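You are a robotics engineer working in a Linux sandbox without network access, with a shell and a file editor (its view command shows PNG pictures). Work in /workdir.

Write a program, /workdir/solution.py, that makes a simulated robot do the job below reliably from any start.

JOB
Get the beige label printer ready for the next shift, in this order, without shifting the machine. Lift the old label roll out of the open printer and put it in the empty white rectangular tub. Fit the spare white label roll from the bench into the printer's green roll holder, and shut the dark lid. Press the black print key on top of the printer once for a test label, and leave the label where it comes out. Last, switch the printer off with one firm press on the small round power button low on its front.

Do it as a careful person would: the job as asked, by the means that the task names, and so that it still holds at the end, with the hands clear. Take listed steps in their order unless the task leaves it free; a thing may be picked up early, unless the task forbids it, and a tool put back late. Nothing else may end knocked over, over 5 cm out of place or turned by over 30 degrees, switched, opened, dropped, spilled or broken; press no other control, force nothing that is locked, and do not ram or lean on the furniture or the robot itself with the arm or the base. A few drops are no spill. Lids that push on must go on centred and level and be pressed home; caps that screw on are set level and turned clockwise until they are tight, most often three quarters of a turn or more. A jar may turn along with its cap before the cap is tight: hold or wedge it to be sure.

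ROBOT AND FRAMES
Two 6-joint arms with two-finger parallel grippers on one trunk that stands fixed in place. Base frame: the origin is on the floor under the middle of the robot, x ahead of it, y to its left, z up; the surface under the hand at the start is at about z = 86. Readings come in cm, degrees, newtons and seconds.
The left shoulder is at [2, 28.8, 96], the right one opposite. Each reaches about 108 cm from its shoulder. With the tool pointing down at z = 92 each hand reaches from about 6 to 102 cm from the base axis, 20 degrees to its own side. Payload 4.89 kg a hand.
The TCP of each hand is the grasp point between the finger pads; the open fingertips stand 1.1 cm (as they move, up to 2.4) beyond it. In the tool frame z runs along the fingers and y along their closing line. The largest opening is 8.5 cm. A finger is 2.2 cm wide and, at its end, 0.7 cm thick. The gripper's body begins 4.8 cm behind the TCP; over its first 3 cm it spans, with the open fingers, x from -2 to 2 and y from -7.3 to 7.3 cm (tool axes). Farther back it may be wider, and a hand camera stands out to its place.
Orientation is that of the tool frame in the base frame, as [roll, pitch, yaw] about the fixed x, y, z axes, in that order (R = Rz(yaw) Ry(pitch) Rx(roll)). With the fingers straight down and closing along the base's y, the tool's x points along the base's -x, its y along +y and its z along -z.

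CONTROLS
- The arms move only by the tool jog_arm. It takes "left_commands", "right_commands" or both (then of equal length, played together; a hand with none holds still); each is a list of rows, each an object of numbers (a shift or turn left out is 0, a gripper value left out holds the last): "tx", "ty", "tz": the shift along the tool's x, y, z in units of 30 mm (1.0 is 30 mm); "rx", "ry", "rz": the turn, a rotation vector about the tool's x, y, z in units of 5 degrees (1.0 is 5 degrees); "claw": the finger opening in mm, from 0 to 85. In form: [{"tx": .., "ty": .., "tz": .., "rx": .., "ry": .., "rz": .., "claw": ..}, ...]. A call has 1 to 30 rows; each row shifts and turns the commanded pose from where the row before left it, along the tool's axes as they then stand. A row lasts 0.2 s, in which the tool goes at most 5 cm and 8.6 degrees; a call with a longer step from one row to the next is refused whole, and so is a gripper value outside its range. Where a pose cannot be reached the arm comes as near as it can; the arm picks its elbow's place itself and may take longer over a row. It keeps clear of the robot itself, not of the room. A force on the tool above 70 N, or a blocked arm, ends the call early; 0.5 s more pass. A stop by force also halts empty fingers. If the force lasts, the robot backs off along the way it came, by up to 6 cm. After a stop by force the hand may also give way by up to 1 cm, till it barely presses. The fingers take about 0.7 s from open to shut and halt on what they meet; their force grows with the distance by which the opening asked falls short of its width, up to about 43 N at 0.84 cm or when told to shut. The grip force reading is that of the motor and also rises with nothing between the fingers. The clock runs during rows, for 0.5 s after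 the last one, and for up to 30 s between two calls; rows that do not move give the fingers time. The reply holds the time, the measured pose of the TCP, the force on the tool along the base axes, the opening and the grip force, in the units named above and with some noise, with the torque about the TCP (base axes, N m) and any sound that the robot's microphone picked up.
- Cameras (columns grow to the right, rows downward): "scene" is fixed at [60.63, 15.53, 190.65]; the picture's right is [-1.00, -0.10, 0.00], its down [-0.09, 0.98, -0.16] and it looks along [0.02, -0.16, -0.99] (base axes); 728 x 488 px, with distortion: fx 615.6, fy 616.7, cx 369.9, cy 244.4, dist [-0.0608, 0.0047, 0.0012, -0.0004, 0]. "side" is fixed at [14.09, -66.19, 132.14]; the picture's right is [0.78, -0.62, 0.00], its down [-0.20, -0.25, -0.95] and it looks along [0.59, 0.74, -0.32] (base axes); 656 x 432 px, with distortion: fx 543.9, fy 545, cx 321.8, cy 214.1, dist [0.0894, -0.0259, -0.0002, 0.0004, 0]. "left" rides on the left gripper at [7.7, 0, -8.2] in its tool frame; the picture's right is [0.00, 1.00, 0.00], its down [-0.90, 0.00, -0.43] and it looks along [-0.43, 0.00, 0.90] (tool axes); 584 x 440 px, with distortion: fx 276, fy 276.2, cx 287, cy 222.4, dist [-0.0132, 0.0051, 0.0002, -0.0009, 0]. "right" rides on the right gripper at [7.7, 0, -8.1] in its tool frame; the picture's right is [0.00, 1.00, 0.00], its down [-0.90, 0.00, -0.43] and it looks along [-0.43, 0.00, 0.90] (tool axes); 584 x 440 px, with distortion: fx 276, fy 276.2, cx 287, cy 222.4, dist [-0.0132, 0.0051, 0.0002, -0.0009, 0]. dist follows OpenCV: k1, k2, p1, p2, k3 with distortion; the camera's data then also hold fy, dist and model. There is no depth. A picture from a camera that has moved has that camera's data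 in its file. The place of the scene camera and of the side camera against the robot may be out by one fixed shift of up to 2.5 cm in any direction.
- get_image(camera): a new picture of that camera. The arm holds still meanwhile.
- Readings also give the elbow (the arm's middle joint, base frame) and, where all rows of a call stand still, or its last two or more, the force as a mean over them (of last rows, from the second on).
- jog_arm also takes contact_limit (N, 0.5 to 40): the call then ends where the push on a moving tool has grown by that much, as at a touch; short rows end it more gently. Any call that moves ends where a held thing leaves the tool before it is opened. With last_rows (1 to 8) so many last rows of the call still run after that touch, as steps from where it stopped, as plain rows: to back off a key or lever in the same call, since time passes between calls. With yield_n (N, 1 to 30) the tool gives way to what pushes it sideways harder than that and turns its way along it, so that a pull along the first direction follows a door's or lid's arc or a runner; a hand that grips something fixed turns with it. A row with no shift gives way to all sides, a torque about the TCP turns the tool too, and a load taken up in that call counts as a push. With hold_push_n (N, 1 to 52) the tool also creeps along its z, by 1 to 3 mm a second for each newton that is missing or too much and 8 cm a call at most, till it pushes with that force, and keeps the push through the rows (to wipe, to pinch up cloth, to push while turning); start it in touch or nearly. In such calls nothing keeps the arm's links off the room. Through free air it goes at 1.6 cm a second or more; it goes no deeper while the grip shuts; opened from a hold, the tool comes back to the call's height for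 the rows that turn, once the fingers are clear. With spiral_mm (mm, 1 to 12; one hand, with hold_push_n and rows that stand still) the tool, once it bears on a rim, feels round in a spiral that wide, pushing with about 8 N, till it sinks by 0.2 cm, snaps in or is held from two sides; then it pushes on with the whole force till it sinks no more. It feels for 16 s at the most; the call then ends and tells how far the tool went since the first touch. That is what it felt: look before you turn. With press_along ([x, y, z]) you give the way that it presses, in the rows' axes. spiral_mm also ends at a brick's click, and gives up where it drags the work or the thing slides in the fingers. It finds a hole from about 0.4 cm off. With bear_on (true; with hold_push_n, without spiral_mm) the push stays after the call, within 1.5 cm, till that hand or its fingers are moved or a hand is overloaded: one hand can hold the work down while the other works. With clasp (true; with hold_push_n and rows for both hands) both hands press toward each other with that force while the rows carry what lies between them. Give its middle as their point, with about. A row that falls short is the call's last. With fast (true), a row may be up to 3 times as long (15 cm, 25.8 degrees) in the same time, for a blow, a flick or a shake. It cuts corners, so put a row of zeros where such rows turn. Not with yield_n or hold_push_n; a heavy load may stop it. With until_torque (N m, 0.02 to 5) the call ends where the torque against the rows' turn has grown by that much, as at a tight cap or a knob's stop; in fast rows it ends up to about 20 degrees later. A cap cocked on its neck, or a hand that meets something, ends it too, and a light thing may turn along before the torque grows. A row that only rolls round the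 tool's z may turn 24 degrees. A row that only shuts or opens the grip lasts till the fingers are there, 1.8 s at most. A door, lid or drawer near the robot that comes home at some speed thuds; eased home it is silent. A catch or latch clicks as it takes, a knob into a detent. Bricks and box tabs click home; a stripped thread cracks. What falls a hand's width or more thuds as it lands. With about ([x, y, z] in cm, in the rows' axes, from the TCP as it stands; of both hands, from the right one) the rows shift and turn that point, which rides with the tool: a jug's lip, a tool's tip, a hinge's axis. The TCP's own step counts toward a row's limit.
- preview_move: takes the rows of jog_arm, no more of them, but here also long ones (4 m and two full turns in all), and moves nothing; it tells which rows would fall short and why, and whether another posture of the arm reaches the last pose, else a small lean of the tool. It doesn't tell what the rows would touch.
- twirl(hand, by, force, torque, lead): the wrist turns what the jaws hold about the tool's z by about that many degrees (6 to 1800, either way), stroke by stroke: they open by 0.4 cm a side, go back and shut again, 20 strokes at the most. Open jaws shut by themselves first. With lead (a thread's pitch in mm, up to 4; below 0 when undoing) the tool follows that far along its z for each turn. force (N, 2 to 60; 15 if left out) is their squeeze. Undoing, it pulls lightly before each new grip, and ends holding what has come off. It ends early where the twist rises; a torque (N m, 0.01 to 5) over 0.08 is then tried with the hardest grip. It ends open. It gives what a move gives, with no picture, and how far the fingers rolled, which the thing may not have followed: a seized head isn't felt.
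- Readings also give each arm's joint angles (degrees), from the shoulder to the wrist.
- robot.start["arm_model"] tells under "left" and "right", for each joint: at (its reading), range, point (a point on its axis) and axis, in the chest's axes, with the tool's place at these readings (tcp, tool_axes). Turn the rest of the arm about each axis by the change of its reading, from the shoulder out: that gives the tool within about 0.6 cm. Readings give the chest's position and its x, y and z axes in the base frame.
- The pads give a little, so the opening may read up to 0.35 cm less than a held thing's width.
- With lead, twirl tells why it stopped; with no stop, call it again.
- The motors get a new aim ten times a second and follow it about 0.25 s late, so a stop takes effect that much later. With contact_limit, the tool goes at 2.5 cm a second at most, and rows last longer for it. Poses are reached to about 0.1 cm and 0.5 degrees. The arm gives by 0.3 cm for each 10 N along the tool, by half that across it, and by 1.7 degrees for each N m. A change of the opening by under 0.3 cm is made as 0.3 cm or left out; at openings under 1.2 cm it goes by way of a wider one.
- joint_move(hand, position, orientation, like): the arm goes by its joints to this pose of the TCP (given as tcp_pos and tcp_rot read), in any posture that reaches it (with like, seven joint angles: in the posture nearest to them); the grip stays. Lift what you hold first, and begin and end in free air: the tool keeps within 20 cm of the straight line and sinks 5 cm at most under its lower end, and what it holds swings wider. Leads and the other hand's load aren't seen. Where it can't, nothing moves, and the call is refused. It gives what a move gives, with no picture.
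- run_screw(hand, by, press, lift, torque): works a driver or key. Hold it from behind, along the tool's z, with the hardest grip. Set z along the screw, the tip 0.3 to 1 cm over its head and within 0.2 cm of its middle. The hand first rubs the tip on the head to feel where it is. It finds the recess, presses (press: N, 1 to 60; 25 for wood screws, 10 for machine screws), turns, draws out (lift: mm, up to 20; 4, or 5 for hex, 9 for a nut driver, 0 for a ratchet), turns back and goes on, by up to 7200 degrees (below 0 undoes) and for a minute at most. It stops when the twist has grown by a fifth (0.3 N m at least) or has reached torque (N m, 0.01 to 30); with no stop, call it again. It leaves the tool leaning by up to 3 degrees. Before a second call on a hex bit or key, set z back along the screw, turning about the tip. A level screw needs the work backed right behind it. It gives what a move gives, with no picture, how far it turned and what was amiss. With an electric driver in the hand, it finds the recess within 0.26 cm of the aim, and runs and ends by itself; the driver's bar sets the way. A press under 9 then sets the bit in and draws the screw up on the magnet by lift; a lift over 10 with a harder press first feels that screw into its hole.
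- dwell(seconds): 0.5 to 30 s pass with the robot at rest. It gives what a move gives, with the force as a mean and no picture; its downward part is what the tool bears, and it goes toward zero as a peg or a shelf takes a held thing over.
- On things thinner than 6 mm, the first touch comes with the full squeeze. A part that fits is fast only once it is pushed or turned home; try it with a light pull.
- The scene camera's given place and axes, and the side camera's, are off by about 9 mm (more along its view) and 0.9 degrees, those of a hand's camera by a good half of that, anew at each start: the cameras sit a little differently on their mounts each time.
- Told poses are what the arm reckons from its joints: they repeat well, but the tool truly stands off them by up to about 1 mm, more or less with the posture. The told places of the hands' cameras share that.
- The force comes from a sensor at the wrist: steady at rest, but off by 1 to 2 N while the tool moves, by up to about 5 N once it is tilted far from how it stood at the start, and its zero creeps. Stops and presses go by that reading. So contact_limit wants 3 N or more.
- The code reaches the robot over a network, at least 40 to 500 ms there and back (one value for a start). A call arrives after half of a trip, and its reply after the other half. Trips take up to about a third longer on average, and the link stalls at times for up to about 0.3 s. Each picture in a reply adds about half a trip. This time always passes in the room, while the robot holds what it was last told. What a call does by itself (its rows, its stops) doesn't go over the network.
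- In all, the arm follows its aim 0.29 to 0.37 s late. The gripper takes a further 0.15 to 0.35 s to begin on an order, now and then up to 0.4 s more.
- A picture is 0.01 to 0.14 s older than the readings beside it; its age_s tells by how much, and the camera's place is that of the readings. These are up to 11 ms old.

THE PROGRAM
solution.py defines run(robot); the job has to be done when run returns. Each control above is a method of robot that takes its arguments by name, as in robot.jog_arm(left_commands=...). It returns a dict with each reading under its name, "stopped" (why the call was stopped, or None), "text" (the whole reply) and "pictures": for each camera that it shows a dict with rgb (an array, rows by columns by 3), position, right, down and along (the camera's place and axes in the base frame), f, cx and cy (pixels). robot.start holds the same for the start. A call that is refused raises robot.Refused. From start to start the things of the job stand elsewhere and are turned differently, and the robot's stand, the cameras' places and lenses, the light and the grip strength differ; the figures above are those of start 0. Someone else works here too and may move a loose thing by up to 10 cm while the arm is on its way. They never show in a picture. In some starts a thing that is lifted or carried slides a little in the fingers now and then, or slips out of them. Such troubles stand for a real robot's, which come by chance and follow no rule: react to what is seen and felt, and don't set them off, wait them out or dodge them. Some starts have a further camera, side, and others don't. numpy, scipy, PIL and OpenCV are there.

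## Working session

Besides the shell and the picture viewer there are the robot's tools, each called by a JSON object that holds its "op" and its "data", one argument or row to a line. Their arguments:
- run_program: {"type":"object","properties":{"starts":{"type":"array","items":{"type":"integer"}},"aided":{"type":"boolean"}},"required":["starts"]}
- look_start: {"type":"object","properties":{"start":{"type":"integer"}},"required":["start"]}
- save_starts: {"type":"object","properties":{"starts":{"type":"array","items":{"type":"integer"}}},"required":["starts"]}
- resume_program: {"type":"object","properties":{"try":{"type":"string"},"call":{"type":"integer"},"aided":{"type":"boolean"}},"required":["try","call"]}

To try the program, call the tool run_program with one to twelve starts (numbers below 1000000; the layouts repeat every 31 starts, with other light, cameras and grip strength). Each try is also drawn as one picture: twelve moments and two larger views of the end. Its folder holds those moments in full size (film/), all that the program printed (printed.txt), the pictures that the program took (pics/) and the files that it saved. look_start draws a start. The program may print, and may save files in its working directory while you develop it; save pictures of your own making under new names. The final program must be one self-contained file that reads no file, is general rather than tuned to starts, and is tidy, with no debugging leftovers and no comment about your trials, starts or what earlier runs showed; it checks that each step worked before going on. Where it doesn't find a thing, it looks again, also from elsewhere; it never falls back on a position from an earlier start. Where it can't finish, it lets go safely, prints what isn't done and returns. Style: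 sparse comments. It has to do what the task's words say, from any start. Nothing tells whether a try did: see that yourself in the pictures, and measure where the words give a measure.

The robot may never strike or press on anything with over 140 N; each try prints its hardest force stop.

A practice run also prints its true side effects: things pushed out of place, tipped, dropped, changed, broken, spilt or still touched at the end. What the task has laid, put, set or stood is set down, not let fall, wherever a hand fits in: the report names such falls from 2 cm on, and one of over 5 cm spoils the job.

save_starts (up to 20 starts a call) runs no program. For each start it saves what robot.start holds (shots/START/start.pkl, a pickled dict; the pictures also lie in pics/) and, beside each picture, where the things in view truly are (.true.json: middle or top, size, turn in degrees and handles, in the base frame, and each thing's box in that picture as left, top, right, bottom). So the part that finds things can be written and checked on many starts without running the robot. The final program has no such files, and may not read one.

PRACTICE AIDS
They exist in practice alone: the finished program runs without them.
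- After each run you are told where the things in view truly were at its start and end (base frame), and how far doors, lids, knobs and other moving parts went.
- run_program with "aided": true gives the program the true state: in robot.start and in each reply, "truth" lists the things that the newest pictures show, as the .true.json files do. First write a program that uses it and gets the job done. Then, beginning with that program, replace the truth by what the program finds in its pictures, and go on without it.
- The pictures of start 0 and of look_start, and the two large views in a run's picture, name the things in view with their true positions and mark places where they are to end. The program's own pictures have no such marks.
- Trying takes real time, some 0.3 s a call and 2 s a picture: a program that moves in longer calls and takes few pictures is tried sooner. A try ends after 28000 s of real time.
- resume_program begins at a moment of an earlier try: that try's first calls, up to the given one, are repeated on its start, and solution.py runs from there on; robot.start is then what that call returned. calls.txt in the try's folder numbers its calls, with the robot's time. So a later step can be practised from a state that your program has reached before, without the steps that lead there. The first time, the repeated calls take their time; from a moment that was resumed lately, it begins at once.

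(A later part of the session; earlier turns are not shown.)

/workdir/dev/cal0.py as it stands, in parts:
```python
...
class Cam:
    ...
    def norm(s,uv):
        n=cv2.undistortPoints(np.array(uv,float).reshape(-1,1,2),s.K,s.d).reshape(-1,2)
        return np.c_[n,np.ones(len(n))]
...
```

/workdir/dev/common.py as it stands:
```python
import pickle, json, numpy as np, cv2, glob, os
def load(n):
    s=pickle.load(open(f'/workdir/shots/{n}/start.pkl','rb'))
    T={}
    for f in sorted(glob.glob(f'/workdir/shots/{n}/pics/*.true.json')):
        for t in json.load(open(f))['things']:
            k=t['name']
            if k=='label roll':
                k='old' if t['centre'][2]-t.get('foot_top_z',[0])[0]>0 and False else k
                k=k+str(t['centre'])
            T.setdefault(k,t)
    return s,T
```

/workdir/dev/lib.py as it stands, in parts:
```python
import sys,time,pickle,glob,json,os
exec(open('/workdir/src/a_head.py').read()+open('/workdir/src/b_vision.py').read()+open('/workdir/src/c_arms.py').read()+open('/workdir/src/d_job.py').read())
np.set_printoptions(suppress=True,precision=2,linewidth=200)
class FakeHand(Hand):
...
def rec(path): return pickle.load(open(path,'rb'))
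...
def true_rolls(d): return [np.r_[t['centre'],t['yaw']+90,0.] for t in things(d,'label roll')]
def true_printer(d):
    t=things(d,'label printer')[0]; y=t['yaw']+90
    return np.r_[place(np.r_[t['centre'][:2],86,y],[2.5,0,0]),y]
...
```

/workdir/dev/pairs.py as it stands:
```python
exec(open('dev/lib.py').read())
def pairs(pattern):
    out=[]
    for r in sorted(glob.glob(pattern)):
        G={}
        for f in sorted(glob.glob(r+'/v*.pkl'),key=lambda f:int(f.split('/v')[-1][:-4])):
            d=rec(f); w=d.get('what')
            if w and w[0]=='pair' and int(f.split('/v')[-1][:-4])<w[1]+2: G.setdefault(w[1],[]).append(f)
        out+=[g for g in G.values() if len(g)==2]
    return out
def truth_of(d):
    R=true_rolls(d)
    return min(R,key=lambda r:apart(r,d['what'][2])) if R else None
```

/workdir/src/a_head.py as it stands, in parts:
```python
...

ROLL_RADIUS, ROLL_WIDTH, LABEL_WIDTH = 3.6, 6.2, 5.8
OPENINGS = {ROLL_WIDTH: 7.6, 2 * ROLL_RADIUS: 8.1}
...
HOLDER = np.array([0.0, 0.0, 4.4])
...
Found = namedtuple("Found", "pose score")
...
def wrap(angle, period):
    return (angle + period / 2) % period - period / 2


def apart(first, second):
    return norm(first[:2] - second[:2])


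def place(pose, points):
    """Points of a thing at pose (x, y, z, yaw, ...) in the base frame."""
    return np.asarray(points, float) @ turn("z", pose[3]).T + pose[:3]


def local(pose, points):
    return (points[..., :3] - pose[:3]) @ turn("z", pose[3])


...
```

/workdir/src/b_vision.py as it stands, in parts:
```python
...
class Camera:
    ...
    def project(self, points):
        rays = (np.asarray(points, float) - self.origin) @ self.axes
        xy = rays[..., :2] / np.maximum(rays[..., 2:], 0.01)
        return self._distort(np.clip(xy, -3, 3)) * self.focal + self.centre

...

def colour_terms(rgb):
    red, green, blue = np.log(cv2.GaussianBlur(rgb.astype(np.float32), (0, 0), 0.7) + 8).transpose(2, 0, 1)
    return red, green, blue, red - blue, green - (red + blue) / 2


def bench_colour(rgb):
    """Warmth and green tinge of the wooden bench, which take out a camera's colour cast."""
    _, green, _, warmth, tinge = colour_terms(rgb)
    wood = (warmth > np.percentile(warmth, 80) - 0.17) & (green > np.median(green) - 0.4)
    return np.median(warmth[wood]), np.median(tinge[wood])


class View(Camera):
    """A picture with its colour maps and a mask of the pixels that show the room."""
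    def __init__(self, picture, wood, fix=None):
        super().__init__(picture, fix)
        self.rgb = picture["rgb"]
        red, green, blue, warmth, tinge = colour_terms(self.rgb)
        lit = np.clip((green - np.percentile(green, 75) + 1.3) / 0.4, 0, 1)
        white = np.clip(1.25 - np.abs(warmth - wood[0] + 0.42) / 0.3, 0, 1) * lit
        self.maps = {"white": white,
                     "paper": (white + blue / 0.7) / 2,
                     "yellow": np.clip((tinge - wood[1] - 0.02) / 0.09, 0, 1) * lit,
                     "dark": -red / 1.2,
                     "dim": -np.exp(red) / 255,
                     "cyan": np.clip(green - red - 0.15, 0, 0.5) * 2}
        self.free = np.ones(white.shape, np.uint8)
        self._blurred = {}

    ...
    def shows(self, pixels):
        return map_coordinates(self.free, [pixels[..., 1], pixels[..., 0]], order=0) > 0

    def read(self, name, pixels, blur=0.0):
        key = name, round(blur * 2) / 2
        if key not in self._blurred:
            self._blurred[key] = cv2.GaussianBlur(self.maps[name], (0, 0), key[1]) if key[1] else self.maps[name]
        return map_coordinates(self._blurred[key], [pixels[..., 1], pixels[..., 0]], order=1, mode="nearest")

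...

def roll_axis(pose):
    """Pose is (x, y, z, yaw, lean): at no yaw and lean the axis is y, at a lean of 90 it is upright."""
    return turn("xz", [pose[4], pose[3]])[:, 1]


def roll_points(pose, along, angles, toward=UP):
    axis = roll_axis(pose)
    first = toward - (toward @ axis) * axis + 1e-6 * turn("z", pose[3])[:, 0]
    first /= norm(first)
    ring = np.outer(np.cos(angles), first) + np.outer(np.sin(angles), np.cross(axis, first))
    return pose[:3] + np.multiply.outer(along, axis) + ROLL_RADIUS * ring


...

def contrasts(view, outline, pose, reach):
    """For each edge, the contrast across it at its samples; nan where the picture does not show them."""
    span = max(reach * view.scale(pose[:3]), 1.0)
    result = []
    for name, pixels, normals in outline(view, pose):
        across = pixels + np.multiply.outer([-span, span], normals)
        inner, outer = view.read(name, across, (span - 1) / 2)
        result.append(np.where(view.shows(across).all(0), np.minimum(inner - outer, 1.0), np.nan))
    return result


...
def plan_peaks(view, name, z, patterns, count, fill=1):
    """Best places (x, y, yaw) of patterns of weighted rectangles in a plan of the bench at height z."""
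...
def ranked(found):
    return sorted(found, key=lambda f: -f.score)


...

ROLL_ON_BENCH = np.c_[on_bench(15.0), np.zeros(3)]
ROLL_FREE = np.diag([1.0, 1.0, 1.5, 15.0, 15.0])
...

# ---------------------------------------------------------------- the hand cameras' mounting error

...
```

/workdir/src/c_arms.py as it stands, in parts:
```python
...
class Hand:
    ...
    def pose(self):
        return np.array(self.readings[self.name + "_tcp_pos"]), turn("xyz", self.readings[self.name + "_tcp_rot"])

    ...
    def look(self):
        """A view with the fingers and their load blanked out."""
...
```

View /workdir/view/m.png

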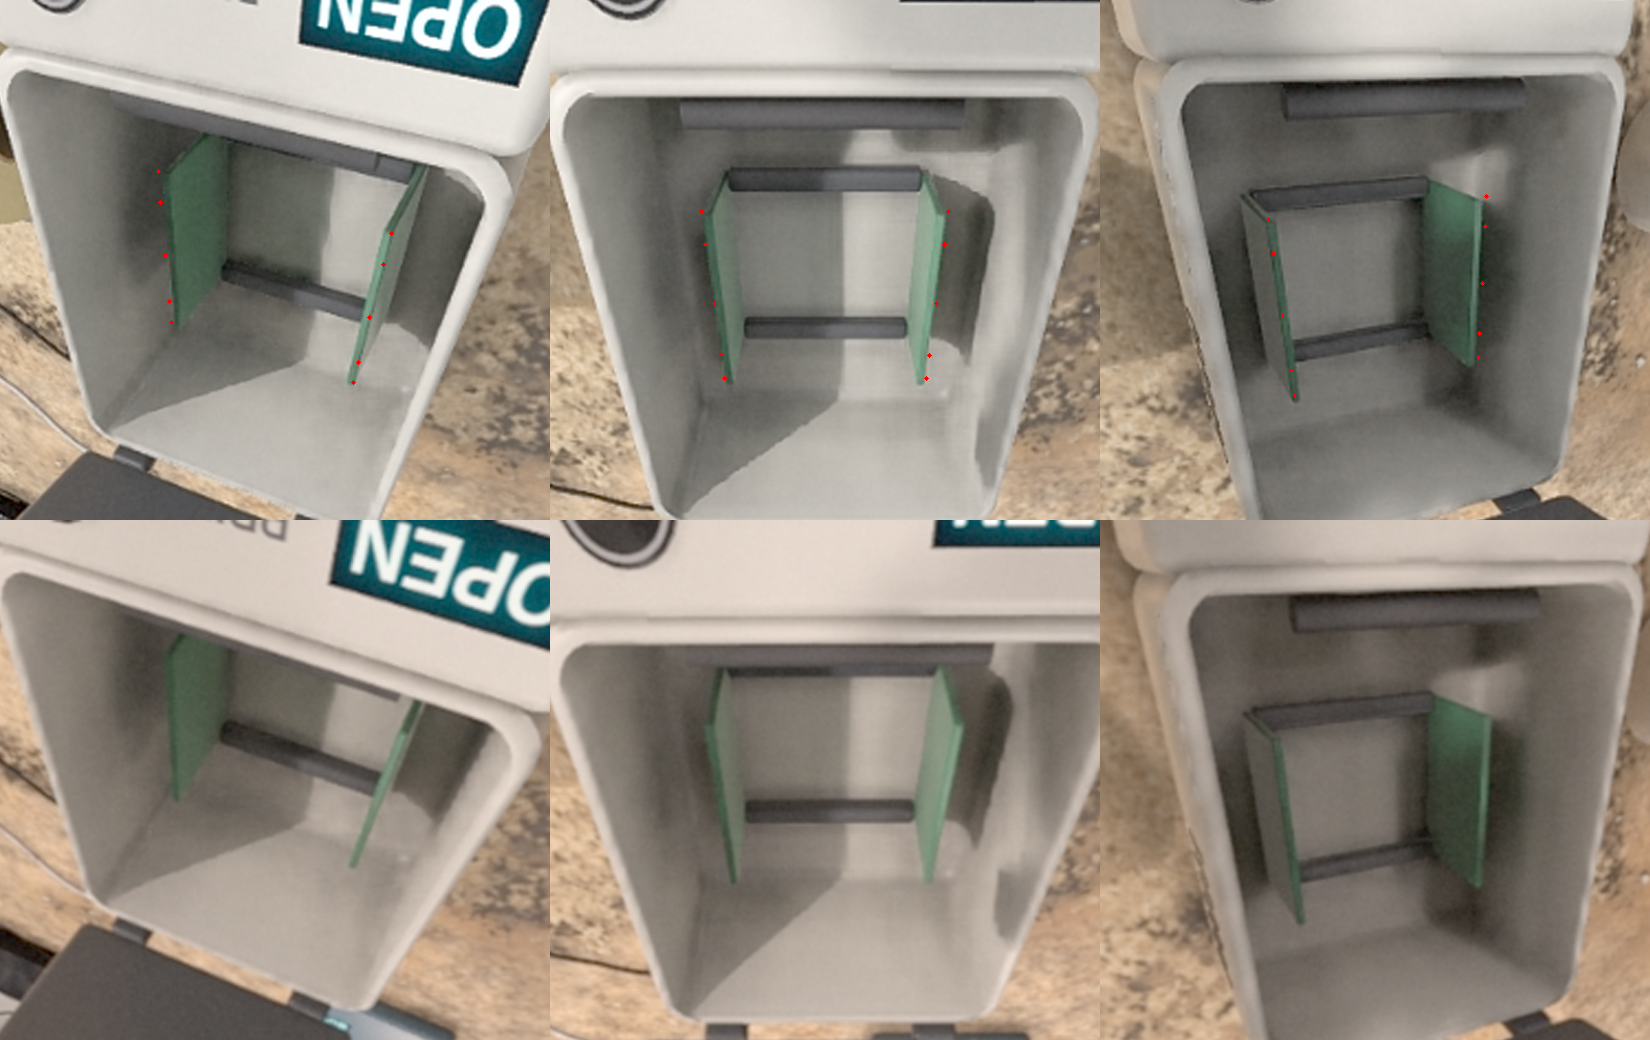

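```bash
cd /workdir && python3 - <<'E'
exec(open('dev/pairs.py').read())
V=[];O=[]
for f in ['runs/015_start22/v23.pkl','runs/015_start22/v24.pkl']:
    d=rec(f); v=FakeHand(d).look(); P=true_printer(d)
    x,y=v.project(place(P,HOLDER)).astype(int); y=max(y,130); V.append(v); O.append(np.array([x-125,y-130]))
for name,a,b in (('bar R',(415,114),(423,92)),('bar L',(131,114),(186,103)),('rail front R',(370,180),(328,187)),('rail back R',(356,328),(326,331))):
    px=[np.array(a)/2.2+O[0],np.array(b)/2.2+O[1]]
    r=least_squares(lambda p:np.concatenate([v.project(p)-q for v,q in zip(V,px)]),place(P,(0,0,3)))
    print(name,local(P,r.x),r.fun)
E
```

```text
bar R [-6.16  3.38  7.98] [-0.15 -0.44  0.22  0.5 ]
bar L [-6.16 -3.38  8.01] [-0.03 -0.07  0.03  0.07]
rail front R [-2.62  3.37  1.57] [ 0.14  0.43 -0.21 -0.45]
rail back R [3.5  3.45 1.14] [ 0.18  0.63 -0.33 -0.61]
```

```bash
cd /workdir && python3 - <<'E'
exec(open('dev/pairs.py').read())
# colour statistics relative to the wood
from collections import defaultdict
S=defaultdict(list)
for g in pairs('runs/015_*'):
  for f in g:
    d=rec(f); t=truth_of(d)
    if t is None or apart(t,d['what'][2])>4: continue
    v=FakeHand(d).look(); r,gr,b,w,ti=colour_terms(v.rgb); w=w-d['wood'][0]; ti=ti-d['wood'][1]; gr=gr-np.percentile(gr,75)
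    def at(p):
        q=v.project(p); return [np.median(map_coordinates(m,[q[...,1].ravel(),q[...,0].ravel()],order=1)) for m in (w,ti,gr)]
    if abs(t[2]-89.55)<.15 or abs(t[2]-90.4)<.15:
        if abs(wrap(t[3],180))>5: continue
        k='bench' if t[2]<90 else 'seat'; eye=v.origin-t[:3]
        S[k+' label'].append(at(roll_points(t,np.linspace(-2,2,20),np.linspace(-.8,.8,20),eye)))
        s=np.sign(eye[1])
        S[k+' margin far'].append(at(roll_points(t,-s*3.0,np.linspace(-.8,.8,20),eye)))
        if abs(eye[1])>7: S[k+' face'].append(at(t[:3]+np.array([[x,s*3.1,2.3] for x in (-1,0,1)])))
        if k=='seat': S['bay'].append(at(t[:3]+np.array([[6,y,0] for y in (-2,0,2)])))
for k,x in S.items():
    x=np.array(x); print(k,len(x),'warm',np.percentile(x[:,0],[5,50,95]),'tinge',np.round(np.percentile(x[:,1],[5,50,95]),3).tolist(),'lum',np.percentile(x[:,2],[5,50,95]))
E
```

```text
bench label 34 warm [-0.45 -0.44 -0.42] tinge [-0.052, -0.05, -0.047] lum [0.12 0.36 0.4 ]
bench margin far 34 warm [-0.34 -0.18 -0.04] tinge [-0.023, 0.015, 0.035] lum [-0.17  0.2   0.32]
bench face 17 warm [0.05 0.06 0.18] tinge [0.066, 0.086, 0.097] lum [-0.4   0.07  0.17]
seat label 32 warm [-0.46 -0.44 -0.43] tinge [-0.051, -0.048, -0.044] lum [-0.34 -0.06  0.26]
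seat margin far 32 warm [-0.3  -0.21 -0.15] tinge [-0.005, 0.028, 0.074] lum [-1.14 -0.48  0.19]
bay 32 warm [-0.45 -0.39 -0.35] tinge [-0.054, -0.034, -0.021] lum [-1.12 -0.71  0.31]
seat face 14 warm [-0.2  -0.17 -0.13] tinge [0.08, 0.097, 0.113] lum [-1.29 -1.21 -1.15]
```

```bash
cd /workdir && python3 - <<'E'
v=open('src/b_vision.py').read()
a=v.index("        lit = np.clip("); b=v.index("        self.free = ")
v=v[:a]+'''        warmth, tinge, light = warmth - wood[0], tinge - wood[1], green - np.percentile(green, 75)
        yellow = ramp(tinge - 0.114 * warmth, 0.012, 0.065) * ramp(warmth, -0.42, -0.28) * ramp(light, -1.9, -1.4)
        self.maps = {"white": ramp(np.abs(warmth + 0.42), 0.375, 0.075) * ramp(light, -1.3, -0.9),
                     "paper": blue - ramp(warmth, -0.44, 0.0) * 0.6,
                     "cool": ramp(warmth, -0.1, -0.44),
                     "yellow": yellow,
                     "dark": -red / 1.2,
                     "dim": -np.exp(red) / 255,
                     "cyan": ramp(green - red, 0.15, 0.65)}
'''+v[b:]
v=v.replace("self.free = np.ones(white.shape, np.uint8)","self.free = np.ones(yellow.shape, np.uint8)")
v=v.replace('''def colour_terms(rgb):''','''def ramp(values, zero, one):
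    return np.clip((values - zero) / (one - zero), 0, 1)


def colour_terms(rgb):''')
a=v.index("def roll_axis(pose)"); b=v.index("def contrasts(")
v=v[:a]+v[b:]
a=v.index("ROLL_ON_BENCH = "); b=v.index("# ---------------------------------------------------------------- the hand cameras")
v=v[:a]+'''def roll_evidence(view, rolls, reach):
    """Weighted sum of the contrasts at a roll's edges, and of the weights, for many poses (middle, axis) at once."""
    centres, axes = rolls[:, None, :3], rolls[:, None, 3:]
    eye = view.origin - centres
    offset = np.sum(eye * axes, -1)
    toward = unit(eye - offset[..., None] * axes)
    aside, distance = np.cross(axes, toward), np.sum(eye * toward, -1)
    limit = np.arccos(ROLL_RADIUS / np.maximum(distance, ROLL_RADIUS))
    side_seen = ramp((distance - ROLL_RADIUS) / norm(eye, axis=-1), 0.0, 0.5)
    face_seen = ramp((np.abs(offset) - ROLL_WIDTH / 2) / norm(eye, axis=-1), 0.1, 0.45)
    scale = view.scale(np.median(rolls[:, :3], axis=0))
    reach = max(reach, 1 / scale)

    def pixels(along, angle, radius):
        along, angle = np.broadcast_arrays(along, angle)
        ring = np.cos(angle)[..., None] * toward + np.sin(angle)[..., None] * aside
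        return view.project(centres + along[..., None] * axes + radius * ring)

    sides, spread = np.tile([-1.0, 1.0], 12), np.linspace(-0.88, 0.88, 24)
    round_face, face = np.linspace(0, 2 * np.pi, 24, endpoint=False), np.sign(offset) * ROLL_WIDTH / 2
    label = pixels(sides * (LABEL_WIDTH / 2 - reach), spread * limit, ROLL_RADIUS)
    margin = pixels(sides * (LABEL_WIDTH / 2 + min(reach, 0.12)), spread * limit, ROLL_RADIUS)
    edges = [("paper", side_seen / 2, label, pixels(sides * (LABEL_WIDTH / 2 + reach), spread * limit, ROLL_RADIUS)),
             ("cool", side_seen / 2, label, margin), ("yellow", side_seen, margin, label),
             ("paper", side_seen, *(pixels(spread * LABEL_WIDTH / 2, sides * limit, ROLL_RADIUS + r) for r in (-reach, reach))),
             ("yellow", face_seen, *(pixels(face, round_face, ROLL_RADIUS + r) for r in (-reach, reach))),
             ("yellow", face_seen / 2, *(pixels(face, round_face, CORE_RADIUS + r) for r in (reach, -reach)))]
    total = weights = 0.0
    for name, weight, inner, outer in edges:
        contrast = view.read(name, inner, (reach * scale - 1) / 2) - view.read(name, outer, (reach * scale - 1) / 2)
        shown = view.shows(inner) & view.shows(outer)
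        total = total + np.mean(weight * shown * np.clip(contrast, -0.3, 0.8), axis=1)
        weights = weights + weight[:, 0] * np.maximum(shown.mean(1), 0.7)
    return total, weights


def fit_roll(views, rolls, freedom, reaches=(0.9, 0.7, 0.5, 0.35, 0.25, 0.17, 0.12, 0.1, 0.1)):
    """Breeds the best pose from many rough ones; `freedom` scales their random steps."""
    random = np.random.default_rng(0)
    for i, reach in enumerate(reaches):
        total, weights = np.sum([roll_evidence(view, rolls, reach) for view in views], axis=0)
        scores = total / np.maximum(weights, 1e-6)
        best = rolls[np.argsort(-scores)[:max(48 >> i // 2, 4)]]
        rolls = np.resize(best, (400, 6))
        rolls[len(best):] += random.normal(size=(400 - len(best), 6)) * freedom * reach * 0.75 ** (i / 2)
        rolls[:, 3:] = unit(rolls[:, 3:])
    return Found(best[0], scores.max())


def find_rolls(views, bench_z):
    """With one view only, the roll is taken to rest on the bench."""
    random, spots = np.random.default_rng(0), []
    for view, (name, half) in itertools.product(views, (("white", 2.6), ("yellow", 3.6))):
        patterns = [(0, [(1, (0, 0), (half, half)), (-1, (0, 0), (half + 2.4, half + 2.4))])]
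        for peak in plan_peaks(view, name, bench_z + 6, patterns, 5 // len(views)):
            if all(apart(peak, spot) > 2.5 for spot, _ in spots):
                spots.append((np.r_[peak[:2], bench_z + 6], view))
    found, rise = [], float(len(views) > 1)
    for spot, view in spots:
        ray = (spot - view.origin) / (spot - view.origin)[2]
        centres = spot + ray * (rise * 9 * random.random((1500, 1)) ** 2 - 2.5) + random.normal(size=(1500, 3)) * (1.3, 1.3, 0)
        rolls = np.c_[centres, unit(random.normal(size=(1500, 3)))]
        found.append(fit_roll(views, rolls, np.array([1, 1, rise, 0.25, 0.25, 0.25])))
    return ranked(found)


'''+v[b:]
open('src/b_vision.py','w').write(v)
h=open('src/a_head.py').read()
h=h.replace("ROLL_RADIUS, ROLL_WIDTH, LABEL_WIDTH = 3.6, 6.2, 5.8","ROLL_RADIUS, CORE_RADIUS, ROLL_WIDTH, LABEL_WIDTH = 3.6, 1.27, 6.2, 5.8")
h=h.replace('''def apart(''','''def unit(vectors):
    return vectors / (norm(vectors, axis=-1, keepdims=True) + 1e-9)


def apart(''')
open('src/a_head.py','w').write(h)
E
cat > dev/t15.py <<'E'
exec(open('dev/pairs.py').read())
from multiprocessing import Pool
cv2.setNumThreads(1)
def one(g):
    D=[rec(f) for f in g]; t=truth_of(D[1]); V=[FakeHand(d).look() for d in D]
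    t0=time.time(); F=find_rolls(V,D[0]['bench']); dt=time.time()-t0
    R=true_rolls(D[0])+true_rolls(D[1])
    if t is None or apart(t,D[0]['what'][2])>6: return f"{g[0][9:-4]} no roll; best {F[0].pose} {F[0].score:.2f}",None,F[0].score
    near=[f for f in F if apart(f.pose,t)<5]; false=[f for f in F if all(apart(f.pose,r)>=5 for r in R)]
    if not near: return f"{g[0][9:-4]} MISSED",None,0
    f=near[0]; a=f.pose[3:]*np.sign(f.pose[4])
    fs=false[0].score if false else 0
    return f"{g[0][9:-4]:16s} z{t[2]-86:4.1f} err {f.pose[:3]-t[:3]} yaw {np.degrees(np.arctan2(-a[0],a[1])):6.1f} lean {np.degrees(np.arcsin(a[2])):6.1f} s {f.score:.2f} false {fs:.2f} n{len(F)} {dt:.1f}s",np.r_[f.pose[:3]-t[:3],f.score],fs
G=[g for p in sys.argv[2:] for g in pairs(p)]
with Pool(2) as P: O=P.map(one,G)
for s,e,fs in O:
    if sys.argv[1]=='v' or e is None or norm(e[:3])>.35 or e[3]<.25 or fs>.2: print(s)
E=np.array([e for s,e,fs in O if e is not None]); print(len(E),'mean',E.mean(0),'sd',E.std(0),'min s',E[:,3].min(),'max false',max(fs for s,e,fs in O))
E
OMP_NUM_THREADS=1 python3 dev/t15.py v 'runs/015_*'
```

```text
start17/v12      z 3.5 err [0.   0.01 0.07] yaw    0.2 lean   -0.2 s 0.55 false 0.17 n5 1.8s
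start17/v16      z 4.4 err [0.07 0.05 0.15] yaw   -0.6 lean    1.3 s 0.41 false 0.17 n8 2.7s
start17/v20      z 3.6 err [0.04 0.1  0.12] yaw   -1.5 lean    0.8 s 0.50 false 0.12 n5 1.8s
start17/v22 no roll; best [78.72 -3.75 89.75 -0.04 -1.    0.01] 0.27
start17/v27      z 6.6 err [-0.02 -0.01 -0.01] yaw    0.7 lean   39.2 s 0.54 false 0.15 n7 2.4s
start18/v12      z 3.5 err [0.07 0.02 0.12] yaw    0.0 lean    0.0 s 0.52 false 0.16 n6 2.0s
start18/v16      z 4.4 err [-0.03 -0.07  0.02] yaw   -0.2 lean   -0.3 s 0.42 false 0.16 n8 2.8s
start18/v20      z 3.1 err [-0.06  0.01 -0.02] yaw  -60.3 lean  -89.0 s 0.41 false 0.17 n6 2.2s
start18/v22 no roll; best [107.36 -30.98  90.65  -0.06   0.07  -1.  ] 0.23
start18/v27      z 3.6 err [ 0.19 -0.02 -0.02] yaw   67.9 lean   -5.3 s 0.41 false 0.14 n5 1.9s
start19/v12      z 3.5 err [0.09 0.06 0.07] yaw    0.0 lean   -0.0 s 0.59 false 0.16 n5 1.7s
start19/v16      z 4.4 err [-0.05  0.02  0.07] yaw    0.2 lean    0.5 s 0.38 false 0.17 n8 2.7s
start19/v20      z 4.3 err [-0.13 -0.02  0.13] yaw    0.8 lean    0.4 s 0.42 false 0.19 n8 2.7s
start20/v12      z 3.5 err [-0.03 -0.04  0.08] yaw    0.3 lean   -0.4 s 0.49 false 0.15 n5 1.7s
start20/v16      z 4.4 err [-0.01 -0.06 -0.08] yaw    0.2 lean    0.1 s 0.47 false 0.17 n8 2.7s
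start20/v20      z 4.4 err [-0.02 -0.01 -0.06] yaw    0.2 lean    0.8 s 0.41 false 0.17 n8 2.7s
start21/v12      z 3.5 err [-0.01  0.03  0.08] yaw   -0.4 lean    0.4 s 0.53 false 0.14 n5 1.7s
start21/v16      z 4.4 err [ 0.04 -0.14  0.07] yaw   -1.6 lean   -1.0 s 0.37 false 0.15 n8 2.6s
start21/v20      z 6.5 err [ 0.02 -0.06  0.04] yaw   -1.8 lean  -49.4 s 0.39 false 0.17 n8 2.6s
start22/v12      z 3.5 err [ 0.07 -0.09  0.07] yaw   -0.5 lean   -0.2 s 0.52 false 0.15 n4 1.3s
start22/v16      z 4.4 err [ 0.02 -0.06  0.04] yaw   -0.1 lean   -0.2 s 0.50 false 0.20 n8 2.6s
start22/v20      z 3.6 err [0.04 0.01 0.  ] yaw   -0.3 lean    0.6 s 0.57 false 0.18 n6 2.1s
start22/v22 no roll; best [77.47 -4.17 89.56  0.   -1.    0.  ] 0.44
start22/v27      z 3.6 err [ 0.08 -0.1   0.07] yaw    0.8 lean    0.1 s 0.53 false 0.14 n5 1.7s
start23/v12      z 3.5 err [-0.14 -0.07  0.06] yaw    0.2 lean   -0.1 s 0.53 false 0.20 n6 2.0s
start23/v16      z 4.4 err [0.03 0.09 0.05] yaw    1.6 lean    1.9 s 0.41 false 0.19 n8 2.6s
start23/v20      z 4.4 err [ 0.05 -0.2   0.05] yaw   -1.0 lean   -2.2 s 0.37 false 0.17 n7 2.3s
start24/v12      z 3.5 err [-0.02 -0.01  0.2 ] yaw    0.3 lean    0.1 s 0.52 false 0.17 n6 2.0s
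start24/v16      z 4.4 err [ 0.04 -0.01  0.1 ] yaw    0.8 lean    0.5 s 0.39 false 0.16 n8 2.6s
start24/v20      z 4.4 err [ 0.08 -0.01  0.08] yaw   -0.4 lean    0.1 s 0.40 false 0.21 n8 2.7s
start25/v12      z 3.5 err [-0.01 -0.04  0.14] yaw   -0.4 lean    0.2 s 0.54 false 0.14 n5 1.7s
start25/v16      z 4.4 err [-0.01  0.2  -0.02] yaw    1.3 lean    1.0 s 0.44 false 0.16 n7 2.4s
start25/v20      z 3.6 err [0.01 0.21 0.02] yaw    0.8 lean    0.3 s 0.54 false 0.15 n6 2.1s
start25/v22 no roll; best [82.28 -5.57 89.54  0.03 -1.    0.01] 0.44
start25/v27      z12.3 err [-0.06 -0.01  0.02] yaw   -0.0 lean    0.1 s 0.47 false 0.19 n8 2.8s
start26/v12      z 3.5 err [ 0.03 -0.13  0.16] yaw   -0.6 lean   -0.0 s 0.60 false 0.21 n6 2.1s
start26/v16      z 4.4 err [-0.08  0.   -0.09] yaw    0.7 lean    0.9 s 0.39 false 0.16 n8 2.7s
start26/v20      z 6.5 err [-0.15 -0.03 -0.04] yaw    0.5 lean  -46.4 s 0.42 false 0.15 n8 2.7s
start27/v12      z 3.5 err [-0.01 -0.03  0.06] yaw   -0.5 lean   -0.3 s 0.55 false 0.17 n6 2.0s
start27/v16      z 4.4 err [ 0.01 -0.07  0.07] yaw    0.3 lean    0.4 s 0.46 false 0.19 n7 2.3s
start27/v20      z 3.1 err [-0.01 -0.07  0.1 ] yaw   70.5 lean   89.5 s 0.46 false 0.17 n6 2.0s
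start27/v22 no roll; best [85.39 -4.25 89.7  -0.54  0.6   0.6 ] 0.21
start27/v27      z 3.5 err [ 0.01 -0.06 -0.02] yaw   -0.5 lean   -0.1 s 0.58 false 0.19 n6 2.1s
start28/v12      z 3.5 err [ 0.02 -0.16  0.06] yaw   -0.5 lean   -0.1 s 0.55 false 0.16 n6 2.0s
start28/v16      z 4.4 err [ 0.59  0.6  -0.32] yaw    4.1 lean   10.0 s 0.28 false 0.21 n8 2.7s
start28/v20      z 6.5 err [-0.07 -0.17  0.04] yaw   -0.5 lean  -47.9 s 0.45 false 0.19 n8 2.7s
41 mean [ 0.02 -0.01  0.04  0.47] sd [0.11 0.13 0.09 0.07] min s 0.27549609744086645 max false 0.4425596286166665
```

```bash
cd /workdir && python3 - <<'E'
v=open('src/b_vision.py').read()
a=v.index("def fit_roll("); b=v.index("# ---------------------------------------------------------------- the hand cameras")
v=v[:a]+'''def fit_roll(views, rolls, freedom, reaches):
    """Breeds the best pose from rough ones; `freedom` scales the random steps."""
    random = np.random.default_rng(0)
    for i, reach in enumerate(reaches):
        parents, rolls = len(rolls), np.resize(rolls, (max(len(rolls), 400), 6))
        rolls[parents:] += random.normal(size=rolls[parents:].shape) * freedom * reach * 0.87 ** i
        rolls[:, 3:] = unit(rolls[:, 3:])
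        total, weights = np.sum([roll_evidence(view, rolls, reach) for view in views], axis=0)
        scores = total / np.maximum(weights, 1e-6)
        rolls = rolls[np.argsort(-scores)[:max(48 >> i // 2, 4)]]
    return Found(rolls[0], scores.max())


def find_rolls(views, bench_z):
    """With one view only, a roll is taken to rest on the bench."""
    random, spots = np.random.default_rng(0), []
    for view, (name, half) in itertools.product(views, (("white", 2.6), ("yellow", 3.6))):
        patterns = [(0, [(1, (0, 0), (half, half)), (-1, (0, 0), (half + 2.4, half + 2.4))])]
        for peak in plan_peaks(view, name, bench_z + 6, patterns, 5 // len(views)):
            if all(apart(peak, spot) > 2.5 for spot, _ in spots):
                spots.append((np.r_[peak[:2], bench_z + 6], view))
    found, rise = [], float(len(views) > 1)
    freedom, reaches = np.array([1, 1, rise, 0.25, 0.25, 0.25]), (0.9, 0.7, 0.5, 0.35, 0.25, 0.17, 0.12, 0.1, 0.1)
    for spot, view in spots:
        ray = (spot - view.origin) / (spot - view.origin)[2]
        centres = spot + ray * (rise * 9 * random.random((1500, 1)) ** 2 - 2.5)
        rolls = np.c_[centres + random.normal(size=centres.shape) * (1.3, 1.3, 0), random.normal(size=centres.shape)]
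        found.append(fit_roll(views, rolls, freedom, reaches))
    again = [fit_roll(views, f.pose[None], freedom * 1.5, reaches[3:] + reaches[-2:]) for f in ranked(found)[:2]]
    return ranked(found + again)


'''+v[b:]
open('src/b_vision.py','w').write(v)
E
OMP_NUM_THREADS=1 python3 dev/t15.py q 'runs/015_*'
cat > dev/t16.py <<'E'
exec(open('dev/pairs.py').read())
# near-pick check: true pose and displaced poses
for r in sorted(glob.glob('runs/01[345]_*')):
    out=[]
    for k in ((14,19) if '015' not in r else (18,)):
        f=f'{r}/v{k}.pkl'
        if not os.path.exists(f): continue
        d=rec(f); d['load']=None; v=FakeHand(d).look(); R=true_rolls(d); t=min(R,key=lambda x:apart(x,d['pose'][0]))
        if d['pose'][0][2]-t[2]>9: continue
        t=np.r_[t[:3],0,1,0]; fr=np.array([1,1,0,0,0,0.]); re=(0.6,0.35,0.2,0.1); t0=time.time()
        a=fit_roll([v],t[None],fr,re); dt=time.time()-t0
        o=[fit_roll([v],(t+np.r_[dx,dy,0,0,0,0])[None],fr,re) for dx,dy in ((2,0),(0,2),(-4,0),(0,-6.2),(7,0),(0,9))]
        out.append(f"{a.pose[:2]-t[:2]} {a.score:.2f} | "+' '.join(f"{x.score:.2f}{'*' if apart(x.pose,t)<.6 else ''}" for x in o))
    print(r[5:],'   '.join(out))
E
python3 dev/t16.py; cat dev/ev1.py
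```

```text
start17/v22 no roll; best [78.75 -3.79 89.71 -0.03 -1.    0.01] 0.26
start18/v22 no roll; best [86.04 -4.21 88.59  0.53 -0.6  -0.61] 0.22
start22/v22 no roll; best [77.46 -4.15 89.55 -0.01 -1.    0.  ] 0.44
start23/v20      z 4.4 err [ 1.57 -0.06  5.39] yaw   -1.4 lean   -0.1 s 0.17 false 0.17 n9 2.8s
start24/v20      z 4.4 err [0.1  0.02 0.08] yaw    0.3 lean    0.8 s 0.40 false 0.21 n10 3.0s
start25/v22 no roll; best [82.26 -5.52 89.59  0.03 -1.    0.  ] 0.44
start26/v12      z 3.5 err [ 0.03 -0.13  0.16] yaw   -0.5 lean   -0.3 s 0.60 false 0.21 n8 2.4s
start27/v22 no roll; best [85.4  -4.1  89.95  0.58 -0.59 -0.57] 0.22
41 mean [ 0.04 -0.02  0.18  0.47] sd [0.25 0.08 0.83 0.08] min s 0.16610119065090942 max false 0.44384532080818645
013_start1 [-0.01  0.09] 0.52 | 0.52* 0.52* 0.22 0.18 0.15 0.04   [ 0.05 -0.07] 0.67 | 0.67* 0.65* 0.19 0.09 0.16 0.06
013_start2 [ 0.01 -0.1 ] 0.53 | 0.53* 0.14 0.18 0.16 0.15 0.04   [-0.04  0.03] 0.66 | 0.66* 0.66* 0.19 0.09 0.05 0.06
013_start3 [-0.03 -0.02] 0.58 | 0.57* 0.16 0.20 0.19 0.17 0.06   [-0.02 -0.14] 0.68 | 0.68* 0.46* 0.17 0.09 0.06 0.06
013_start4 [ 0.15 -0.04] 0.42 | 0.42* 0.17 0.18 0.12 0.16 0.06   [0.02 0.04] 0.66 | 0.66* 0.65* 0.19 0.09 0.15 0.06
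014_start10 [0.08 0.02] 0.55 | 0.55* 0.16 0.18 0.18 0.15 0.03   [-0.07 -0.06] 0.64 | 0.63* 0.63* 0.18 0.10 0.05 0.06
014_start11 [ 0.1  -0.09] 0.52 | 0.52* 0.13 0.21 0.19 0.15 0.03
014_start12 [ 0.23 -0.07] 0.34 | 0.32* 0.14 0.25 0.12 0.16 0.07   [-0.01 -0.14] 0.65 | 0.65* 0.61* 0.18 0.09 0.05 0.06
014_start13 [ 0.45 -0.03] 0.34 | 0.35* 0.15 0.24 0.17 0.15 0.06   [0.05 0.01] 0.67 | 0.67* 0.67* 0.20 0.10 0.05 0.06
014_start14 [ 0.44 -0.09] 0.40 | 0.40* 0.16 0.20 0.11 0.15 0.05   [-0.03  0.03] 0.66 | 0.66* 0.66* 0.19 0.09 0.05 0.06
014_start15 [0.28 0.02] 0.39 | 0.40* 0.17 0.19 0.14 0.17 0.07   [-0.03  0.01] 0.64 | 0.64* 0.64* 0.20 0.08 0.07 0.05
014_start16 [-0.01 -0.02] 0.53 | 0.53* 0.51* 0.20 0.17 0.16 0.04   [-0.    0.05] 0.67 | 0.67* 0.67* 0.20 0.09 0.12 0.10
014_start5 [-0.02  0.02] 0.56 | 0.56* 0.13 0.18 0.18 0.16 0.06   [-0.   -0.01] 0.65 | 0.65* 0.65* 0.18 0.08 0.04 0.04
014_start6 [ 0.1  -0.06] 0.57 | 0.57* 0.15 0.20 0.19 0.18 0.06   [-0.02  0.03] 0.65 | 0.65* 0.65* 0.21 0.11 0.05 0.06
014_start7 [0.12 0.02] 0.52 | 0.52* 0.11 0.22 0.19 0.17 0.04   [-0.16 -0.06] 0.66 | 0.66* 0.64* 0.21 0.11 0.05 0.08
014_start8 [ 0.04 -0.07] 0.56 | 0.56* 0.18 0.20 0.18 0.18 0.06   [0.05 0.08] 0.67 | 0.67* 0.67* 0.20 0.09 0.05 0.05
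014_start9 [ 0.02 -0.14] 0.55 | 0.55* 0.15* 0.21 0.18 0.15 0.04   [ 0.07 -0.05] 0.67 | 0.67* 0.66* 0.19 0.09 0.16 0.06
015_start17 [0.36 0.03] 0.39 | 0.39* 0.14 0.17 0.14 0.15 0.05
015_start18 [-0.43 -0.07] 0.27 | 0.31* 0.13 0.20 0.14 0.15 0.06
015_start19 [ 0.32 -0.01] 0.35 | 0.35* 0.14 0.19 0.11 0.14 0.06
015_start20 [-0.08 -0.07] 0.52 | 0.52* 0.16 0.20 0.17 0.16 0.05
015_start21 [-0.07 -0.05] 0.52 | 0.52* 0.49* 0.21 0.18 0.13 0.04
015_start22 [-0.04 -0.06] 0.55 | 0.55* 0.13 0.21 0.18 0.17 0.05
015_start23 [ 0.02 -0.1 ] 0.33 | 0.20 0.14 0.19 0.18 0.14 0.07
015_start24 [ 0.08 -0.04] 0.25 | 0.26* 0.06 0.20 0.15 0.22 0.14
015_start25 [-0.36  0.09] 0.30 | 0.32* 0.16 0.24 0.18 0.16 0.08
015_start26 [-0.27 -0.07] 0.23 | 0.17 0.10 0.18 0.12 0.23 0.14
015_start27 [ 0.3  -0.06] 0.33 | 0.31* 0.15 0.27 0.14 0.15 0.06
015_start28 [ 0.22 -0.13] 0.42 | 0.42* 0.15 0.17 0.16 0.17 0.06
import sys,time; sys.path.insert(0,'dev')
from common import load
exec(open('src/a_head.py').read()+open('src/b_vision.py').read())
np.set_printoptions(suppress=True,precision=1,linewidth=200)
for n in map(int,sys.argv[1:]):
    s,T=load(n); p=s['pictures']['scene']; t0=time.time()
    w=bench_colour(p['rgb']); v=View(p,w); o=f'{n} {w[0]:.2f} '
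    pr=np.array(T['label printer']['centre'])+[2.5,0,0]; tub=T['sorting tub']
    roll=[t for t in T.values() if t['name']=='label roll' and t['centre'][2]<90][0]['centre']
    for fn,c,yaw,per in ((find_printer,pr,0,360),(find_tub,tub['top'],tub['yaw'],180),(find_rolls,roll,0,180)):
        F=fn(v,86.)
        good=[f for f in F if np.hypot(*(f.pose[:2]-c[:2]))<4.5]; bad=[f for f in F if np.hypot(*(f.pose[:2]-c[:2]))>=4.5]
        o+='| '+(f"{good[0].pose[:2]-c[:2]} {wrap(good[0].pose[3]-yaw,per):.0f} s{good[0].score:.2f}" if good else 'MISS')+(f" bad {bad[0].score:.2f} {bad[0].pose[:2].round()}" if bad else '')
    print(o,f'{time.time()-t0:.1f}s',flush=True)
```

```bash
cd /workdir && python3 - <<'E'
v=open('src/b_vision.py').read()
v=v.replace('''def find_rolls(views, bench_z):
    """With one view only, a roll is taken to rest on the bench."""''','''def find_rolls(views, bench_z, likely=()):
    """With one view only, a roll is taken to rest on the bench. The `likely` poses are tried as well."""''')
v=v.replace('''    again = [fit_roll(views, f.pose[None], freedom * 1.5, reaches[3:] + reaches[-2:]) for f in ranked(found)[:2]]
    return ranked(found + again)''','''    for pose in [f.pose for f in ranked(found)[:2]] + list(likely):
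        found.append(fit_roll(views, pose[None], freedom * 1.5, reaches[3:] + reaches[-2:]))
    return ranked(found)''')
open('src/b_vision.py','w').write(v)
E
sed -i "s/F=find_rolls(V,D\[0\]\['bench'\])/F=find_rolls(V,D[0]['bench'],[np.r_[place(D[0]['printer'],HOLDER),0,1,0]])/" dev/t15.py
OMP_NUM_THREADS=1 python3 dev/t15.py q 'runs/015_*'
cat > dev/ev2.py <<'E'
import sys; sys.path.insert(0,'dev')
from common import load
exec(open('dev/lib.py').read())
from multiprocessing import Pool
cv2.setNumThreads(1)
def one(n):
    s,T=load(n); o=f'{n:2d}'
    c=np.array([t for t in T.values() if t['name']=='label roll' and t['centre'][2]<90][0]['centre']); old=c+(17.4,-16,0)
    for cam in ('scene','side'):
        if cam not in s['pictures']: continue
        p=s['pictures'][cam]; F=[f for f in find_rolls([View(p,bench_colour(p['rgb']))],86.) if apart(f.pose,old)>11]
        good=[f for f in F if apart(f.pose,c)<8]; bad=[f for f in F if apart(f.pose,c)>=8]
        o+=f' |{cam[:2]} '+(f"{apart(good[0].pose,c):.0f} s{good[0].score:.2f}" if good else 'MISS')+(f" bad {bad[0].score:.2f}" if bad else '')
    return o
with Pool(2) as P: O=P.map(one,range(40))
for i in range(0,40,2): print(f'{O[i]:55s}{O[i+1]}')
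E
OMP_NUM_THREADS=1 python3 dev/ev2.py
```

```text
start17/v22 no roll; best [78.75 -3.79 89.71 -0.03 -1.    0.01] 0.26
start18/v22 no roll; best [86.04 -4.21 88.59  0.53 -0.6  -0.61] 0.22
start22/v22 no roll; best [77.46 -4.15 89.55 -0.01 -1.    0.  ] 0.44
start24/v20      z 4.4 err [0.1  0.02 0.08] yaw    0.3 lean    0.8 s 0.40 false 0.21 n11 3.5s
start25/v22 no roll; best [82.26 -5.52 89.59  0.03 -1.    0.  ] 0.44
start26/v12      z 3.5 err [ 0.03 -0.13  0.16] yaw   -0.5 lean   -0.3 s 0.60 false 0.21 n9 2.9s
start27/v22 no roll; best [85.4  -4.1  89.95  0.58 -0.59 -0.57] 0.22
41 mean [ 0.   -0.02  0.05  0.48] sd [0.07 0.08 0.06 0.06] min s 0.3848403440866254 max false 0.44384532080818645
 0 |sc 1 s0.55 bad 0.18 |si 4 s0.39 bad 0.29            1 |sc 2 s0.53 bad 0.46 |si 5 s0.32 bad 0.27
 2 |sc 0 s0.54 bad 0.48 |si 3 s0.49 bad 0.34            3 |sc 1 s0.55 bad 0.29 |si 5 s0.47 bad 0.42
 4 |sc 0 s0.47 bad 0.23 |si 3 s0.54 bad 0.34            5 |sc 3 s0.58 bad 0.32 |si 6 s0.21 bad 0.31
 6 |sc 1 s0.51 bad 0.47 |si 1 s0.49 bad 0.27            7 |sc 2 s0.50 bad 0.41 |si 4 s0.47 bad 0.38
 8 |sc 1 s0.47 bad 0.29 |si 1 s0.38 bad 0.32            9 |sc 2 s0.51 bad 0.51 |si 2 s0.41 bad 0.28
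10 |sc 3 s0.52 bad 0.28 |si 2 s0.38 bad 0.32           11 |sc 0 s0.47 bad 0.28 |si 2 s0.47 bad 0.29
12 |sc 1 s0.43 bad 0.27 |si 3 s0.44 bad 0.32           13 |sc 1 s0.49 bad 0.26 |si 1 s0.45 bad 0.30
14 |sc 2 s0.51 bad 0.29 |si 3 s0.35 bad 0.35           15 |sc 2 s0.54 bad 0.23 |si 1 s0.45 bad 0.24
16 |sc 2 s0.44 bad 0.31 |si 1 s0.52 bad 0.20           17 |sc 1 s0.51 bad 0.35 |si 2 s0.38 bad 0.29
18 |sc 1 s0.56 bad 0.43 |si 3 s0.39 bad 0.26           19 |sc 3 s0.55 bad 0.26 |si 3 s0.51 bad 0.29
20 |sc 0 s0.57 bad 0.31 |si 3 s0.41 bad 0.30           21 |sc 2 s0.47 bad 0.27 |si 3 s0.44 bad 0.22
22 |sc 3 s0.53 bad 0.42 |si 1 s0.30 bad 0.34           23 |sc 1 s0.53 bad 0.17 |si 5 s0.36 bad 0.27
24 |sc 1 s0.50 bad 0.29 |si 4 s0.44 bad 0.38           25 |sc 4 s0.44 bad 0.50 |si 2 s0.50 bad 0.21
26 |sc 2 s0.48 bad 0.46 |si 1 s0.35 bad 0.29           27 |sc 1 s0.52 bad 0.28 |si 1 s0.42 bad 0.31
28 |sc 2 s0.46 bad 0.21 |si 2 s0.39 bad 0.28           29 |sc 2 s0.52 bad 0.25 |si 3 s0.43 bad 0.25
30 |sc 2 s0.48 bad 0.28 |si 2 s0.40 bad 0.22           31 |sc 1 s0.54 bad 0.41 |si 2 s0.39 bad 0.42
32 |sc 1 s0.52 bad 0.28 |si 2 s0.42 bad 0.21           33 |sc 3 s0.44 bad 0.26 |si 0 s0.48 bad 0.24
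34 |sc 1 s0.48 bad 0.21 |si 4 s0.36 bad 0.31           35 |sc 1 s0.37 bad 0.21 |si 2 s0.41 bad 0.32
36 |sc 1 s0.48 bad 0.28 |si 3 s0.45 bad 0.25           37 |sc 2 s0.46 bad 0.33 |si 2 s0.38 bad 0.21
38 |sc 2 s0.54 bad 0.29 |si 2 s0.37 bad 0.30           39 |sc 2 s0.46 bad 0.26 |si 4 s0.36 bad 0.30
```

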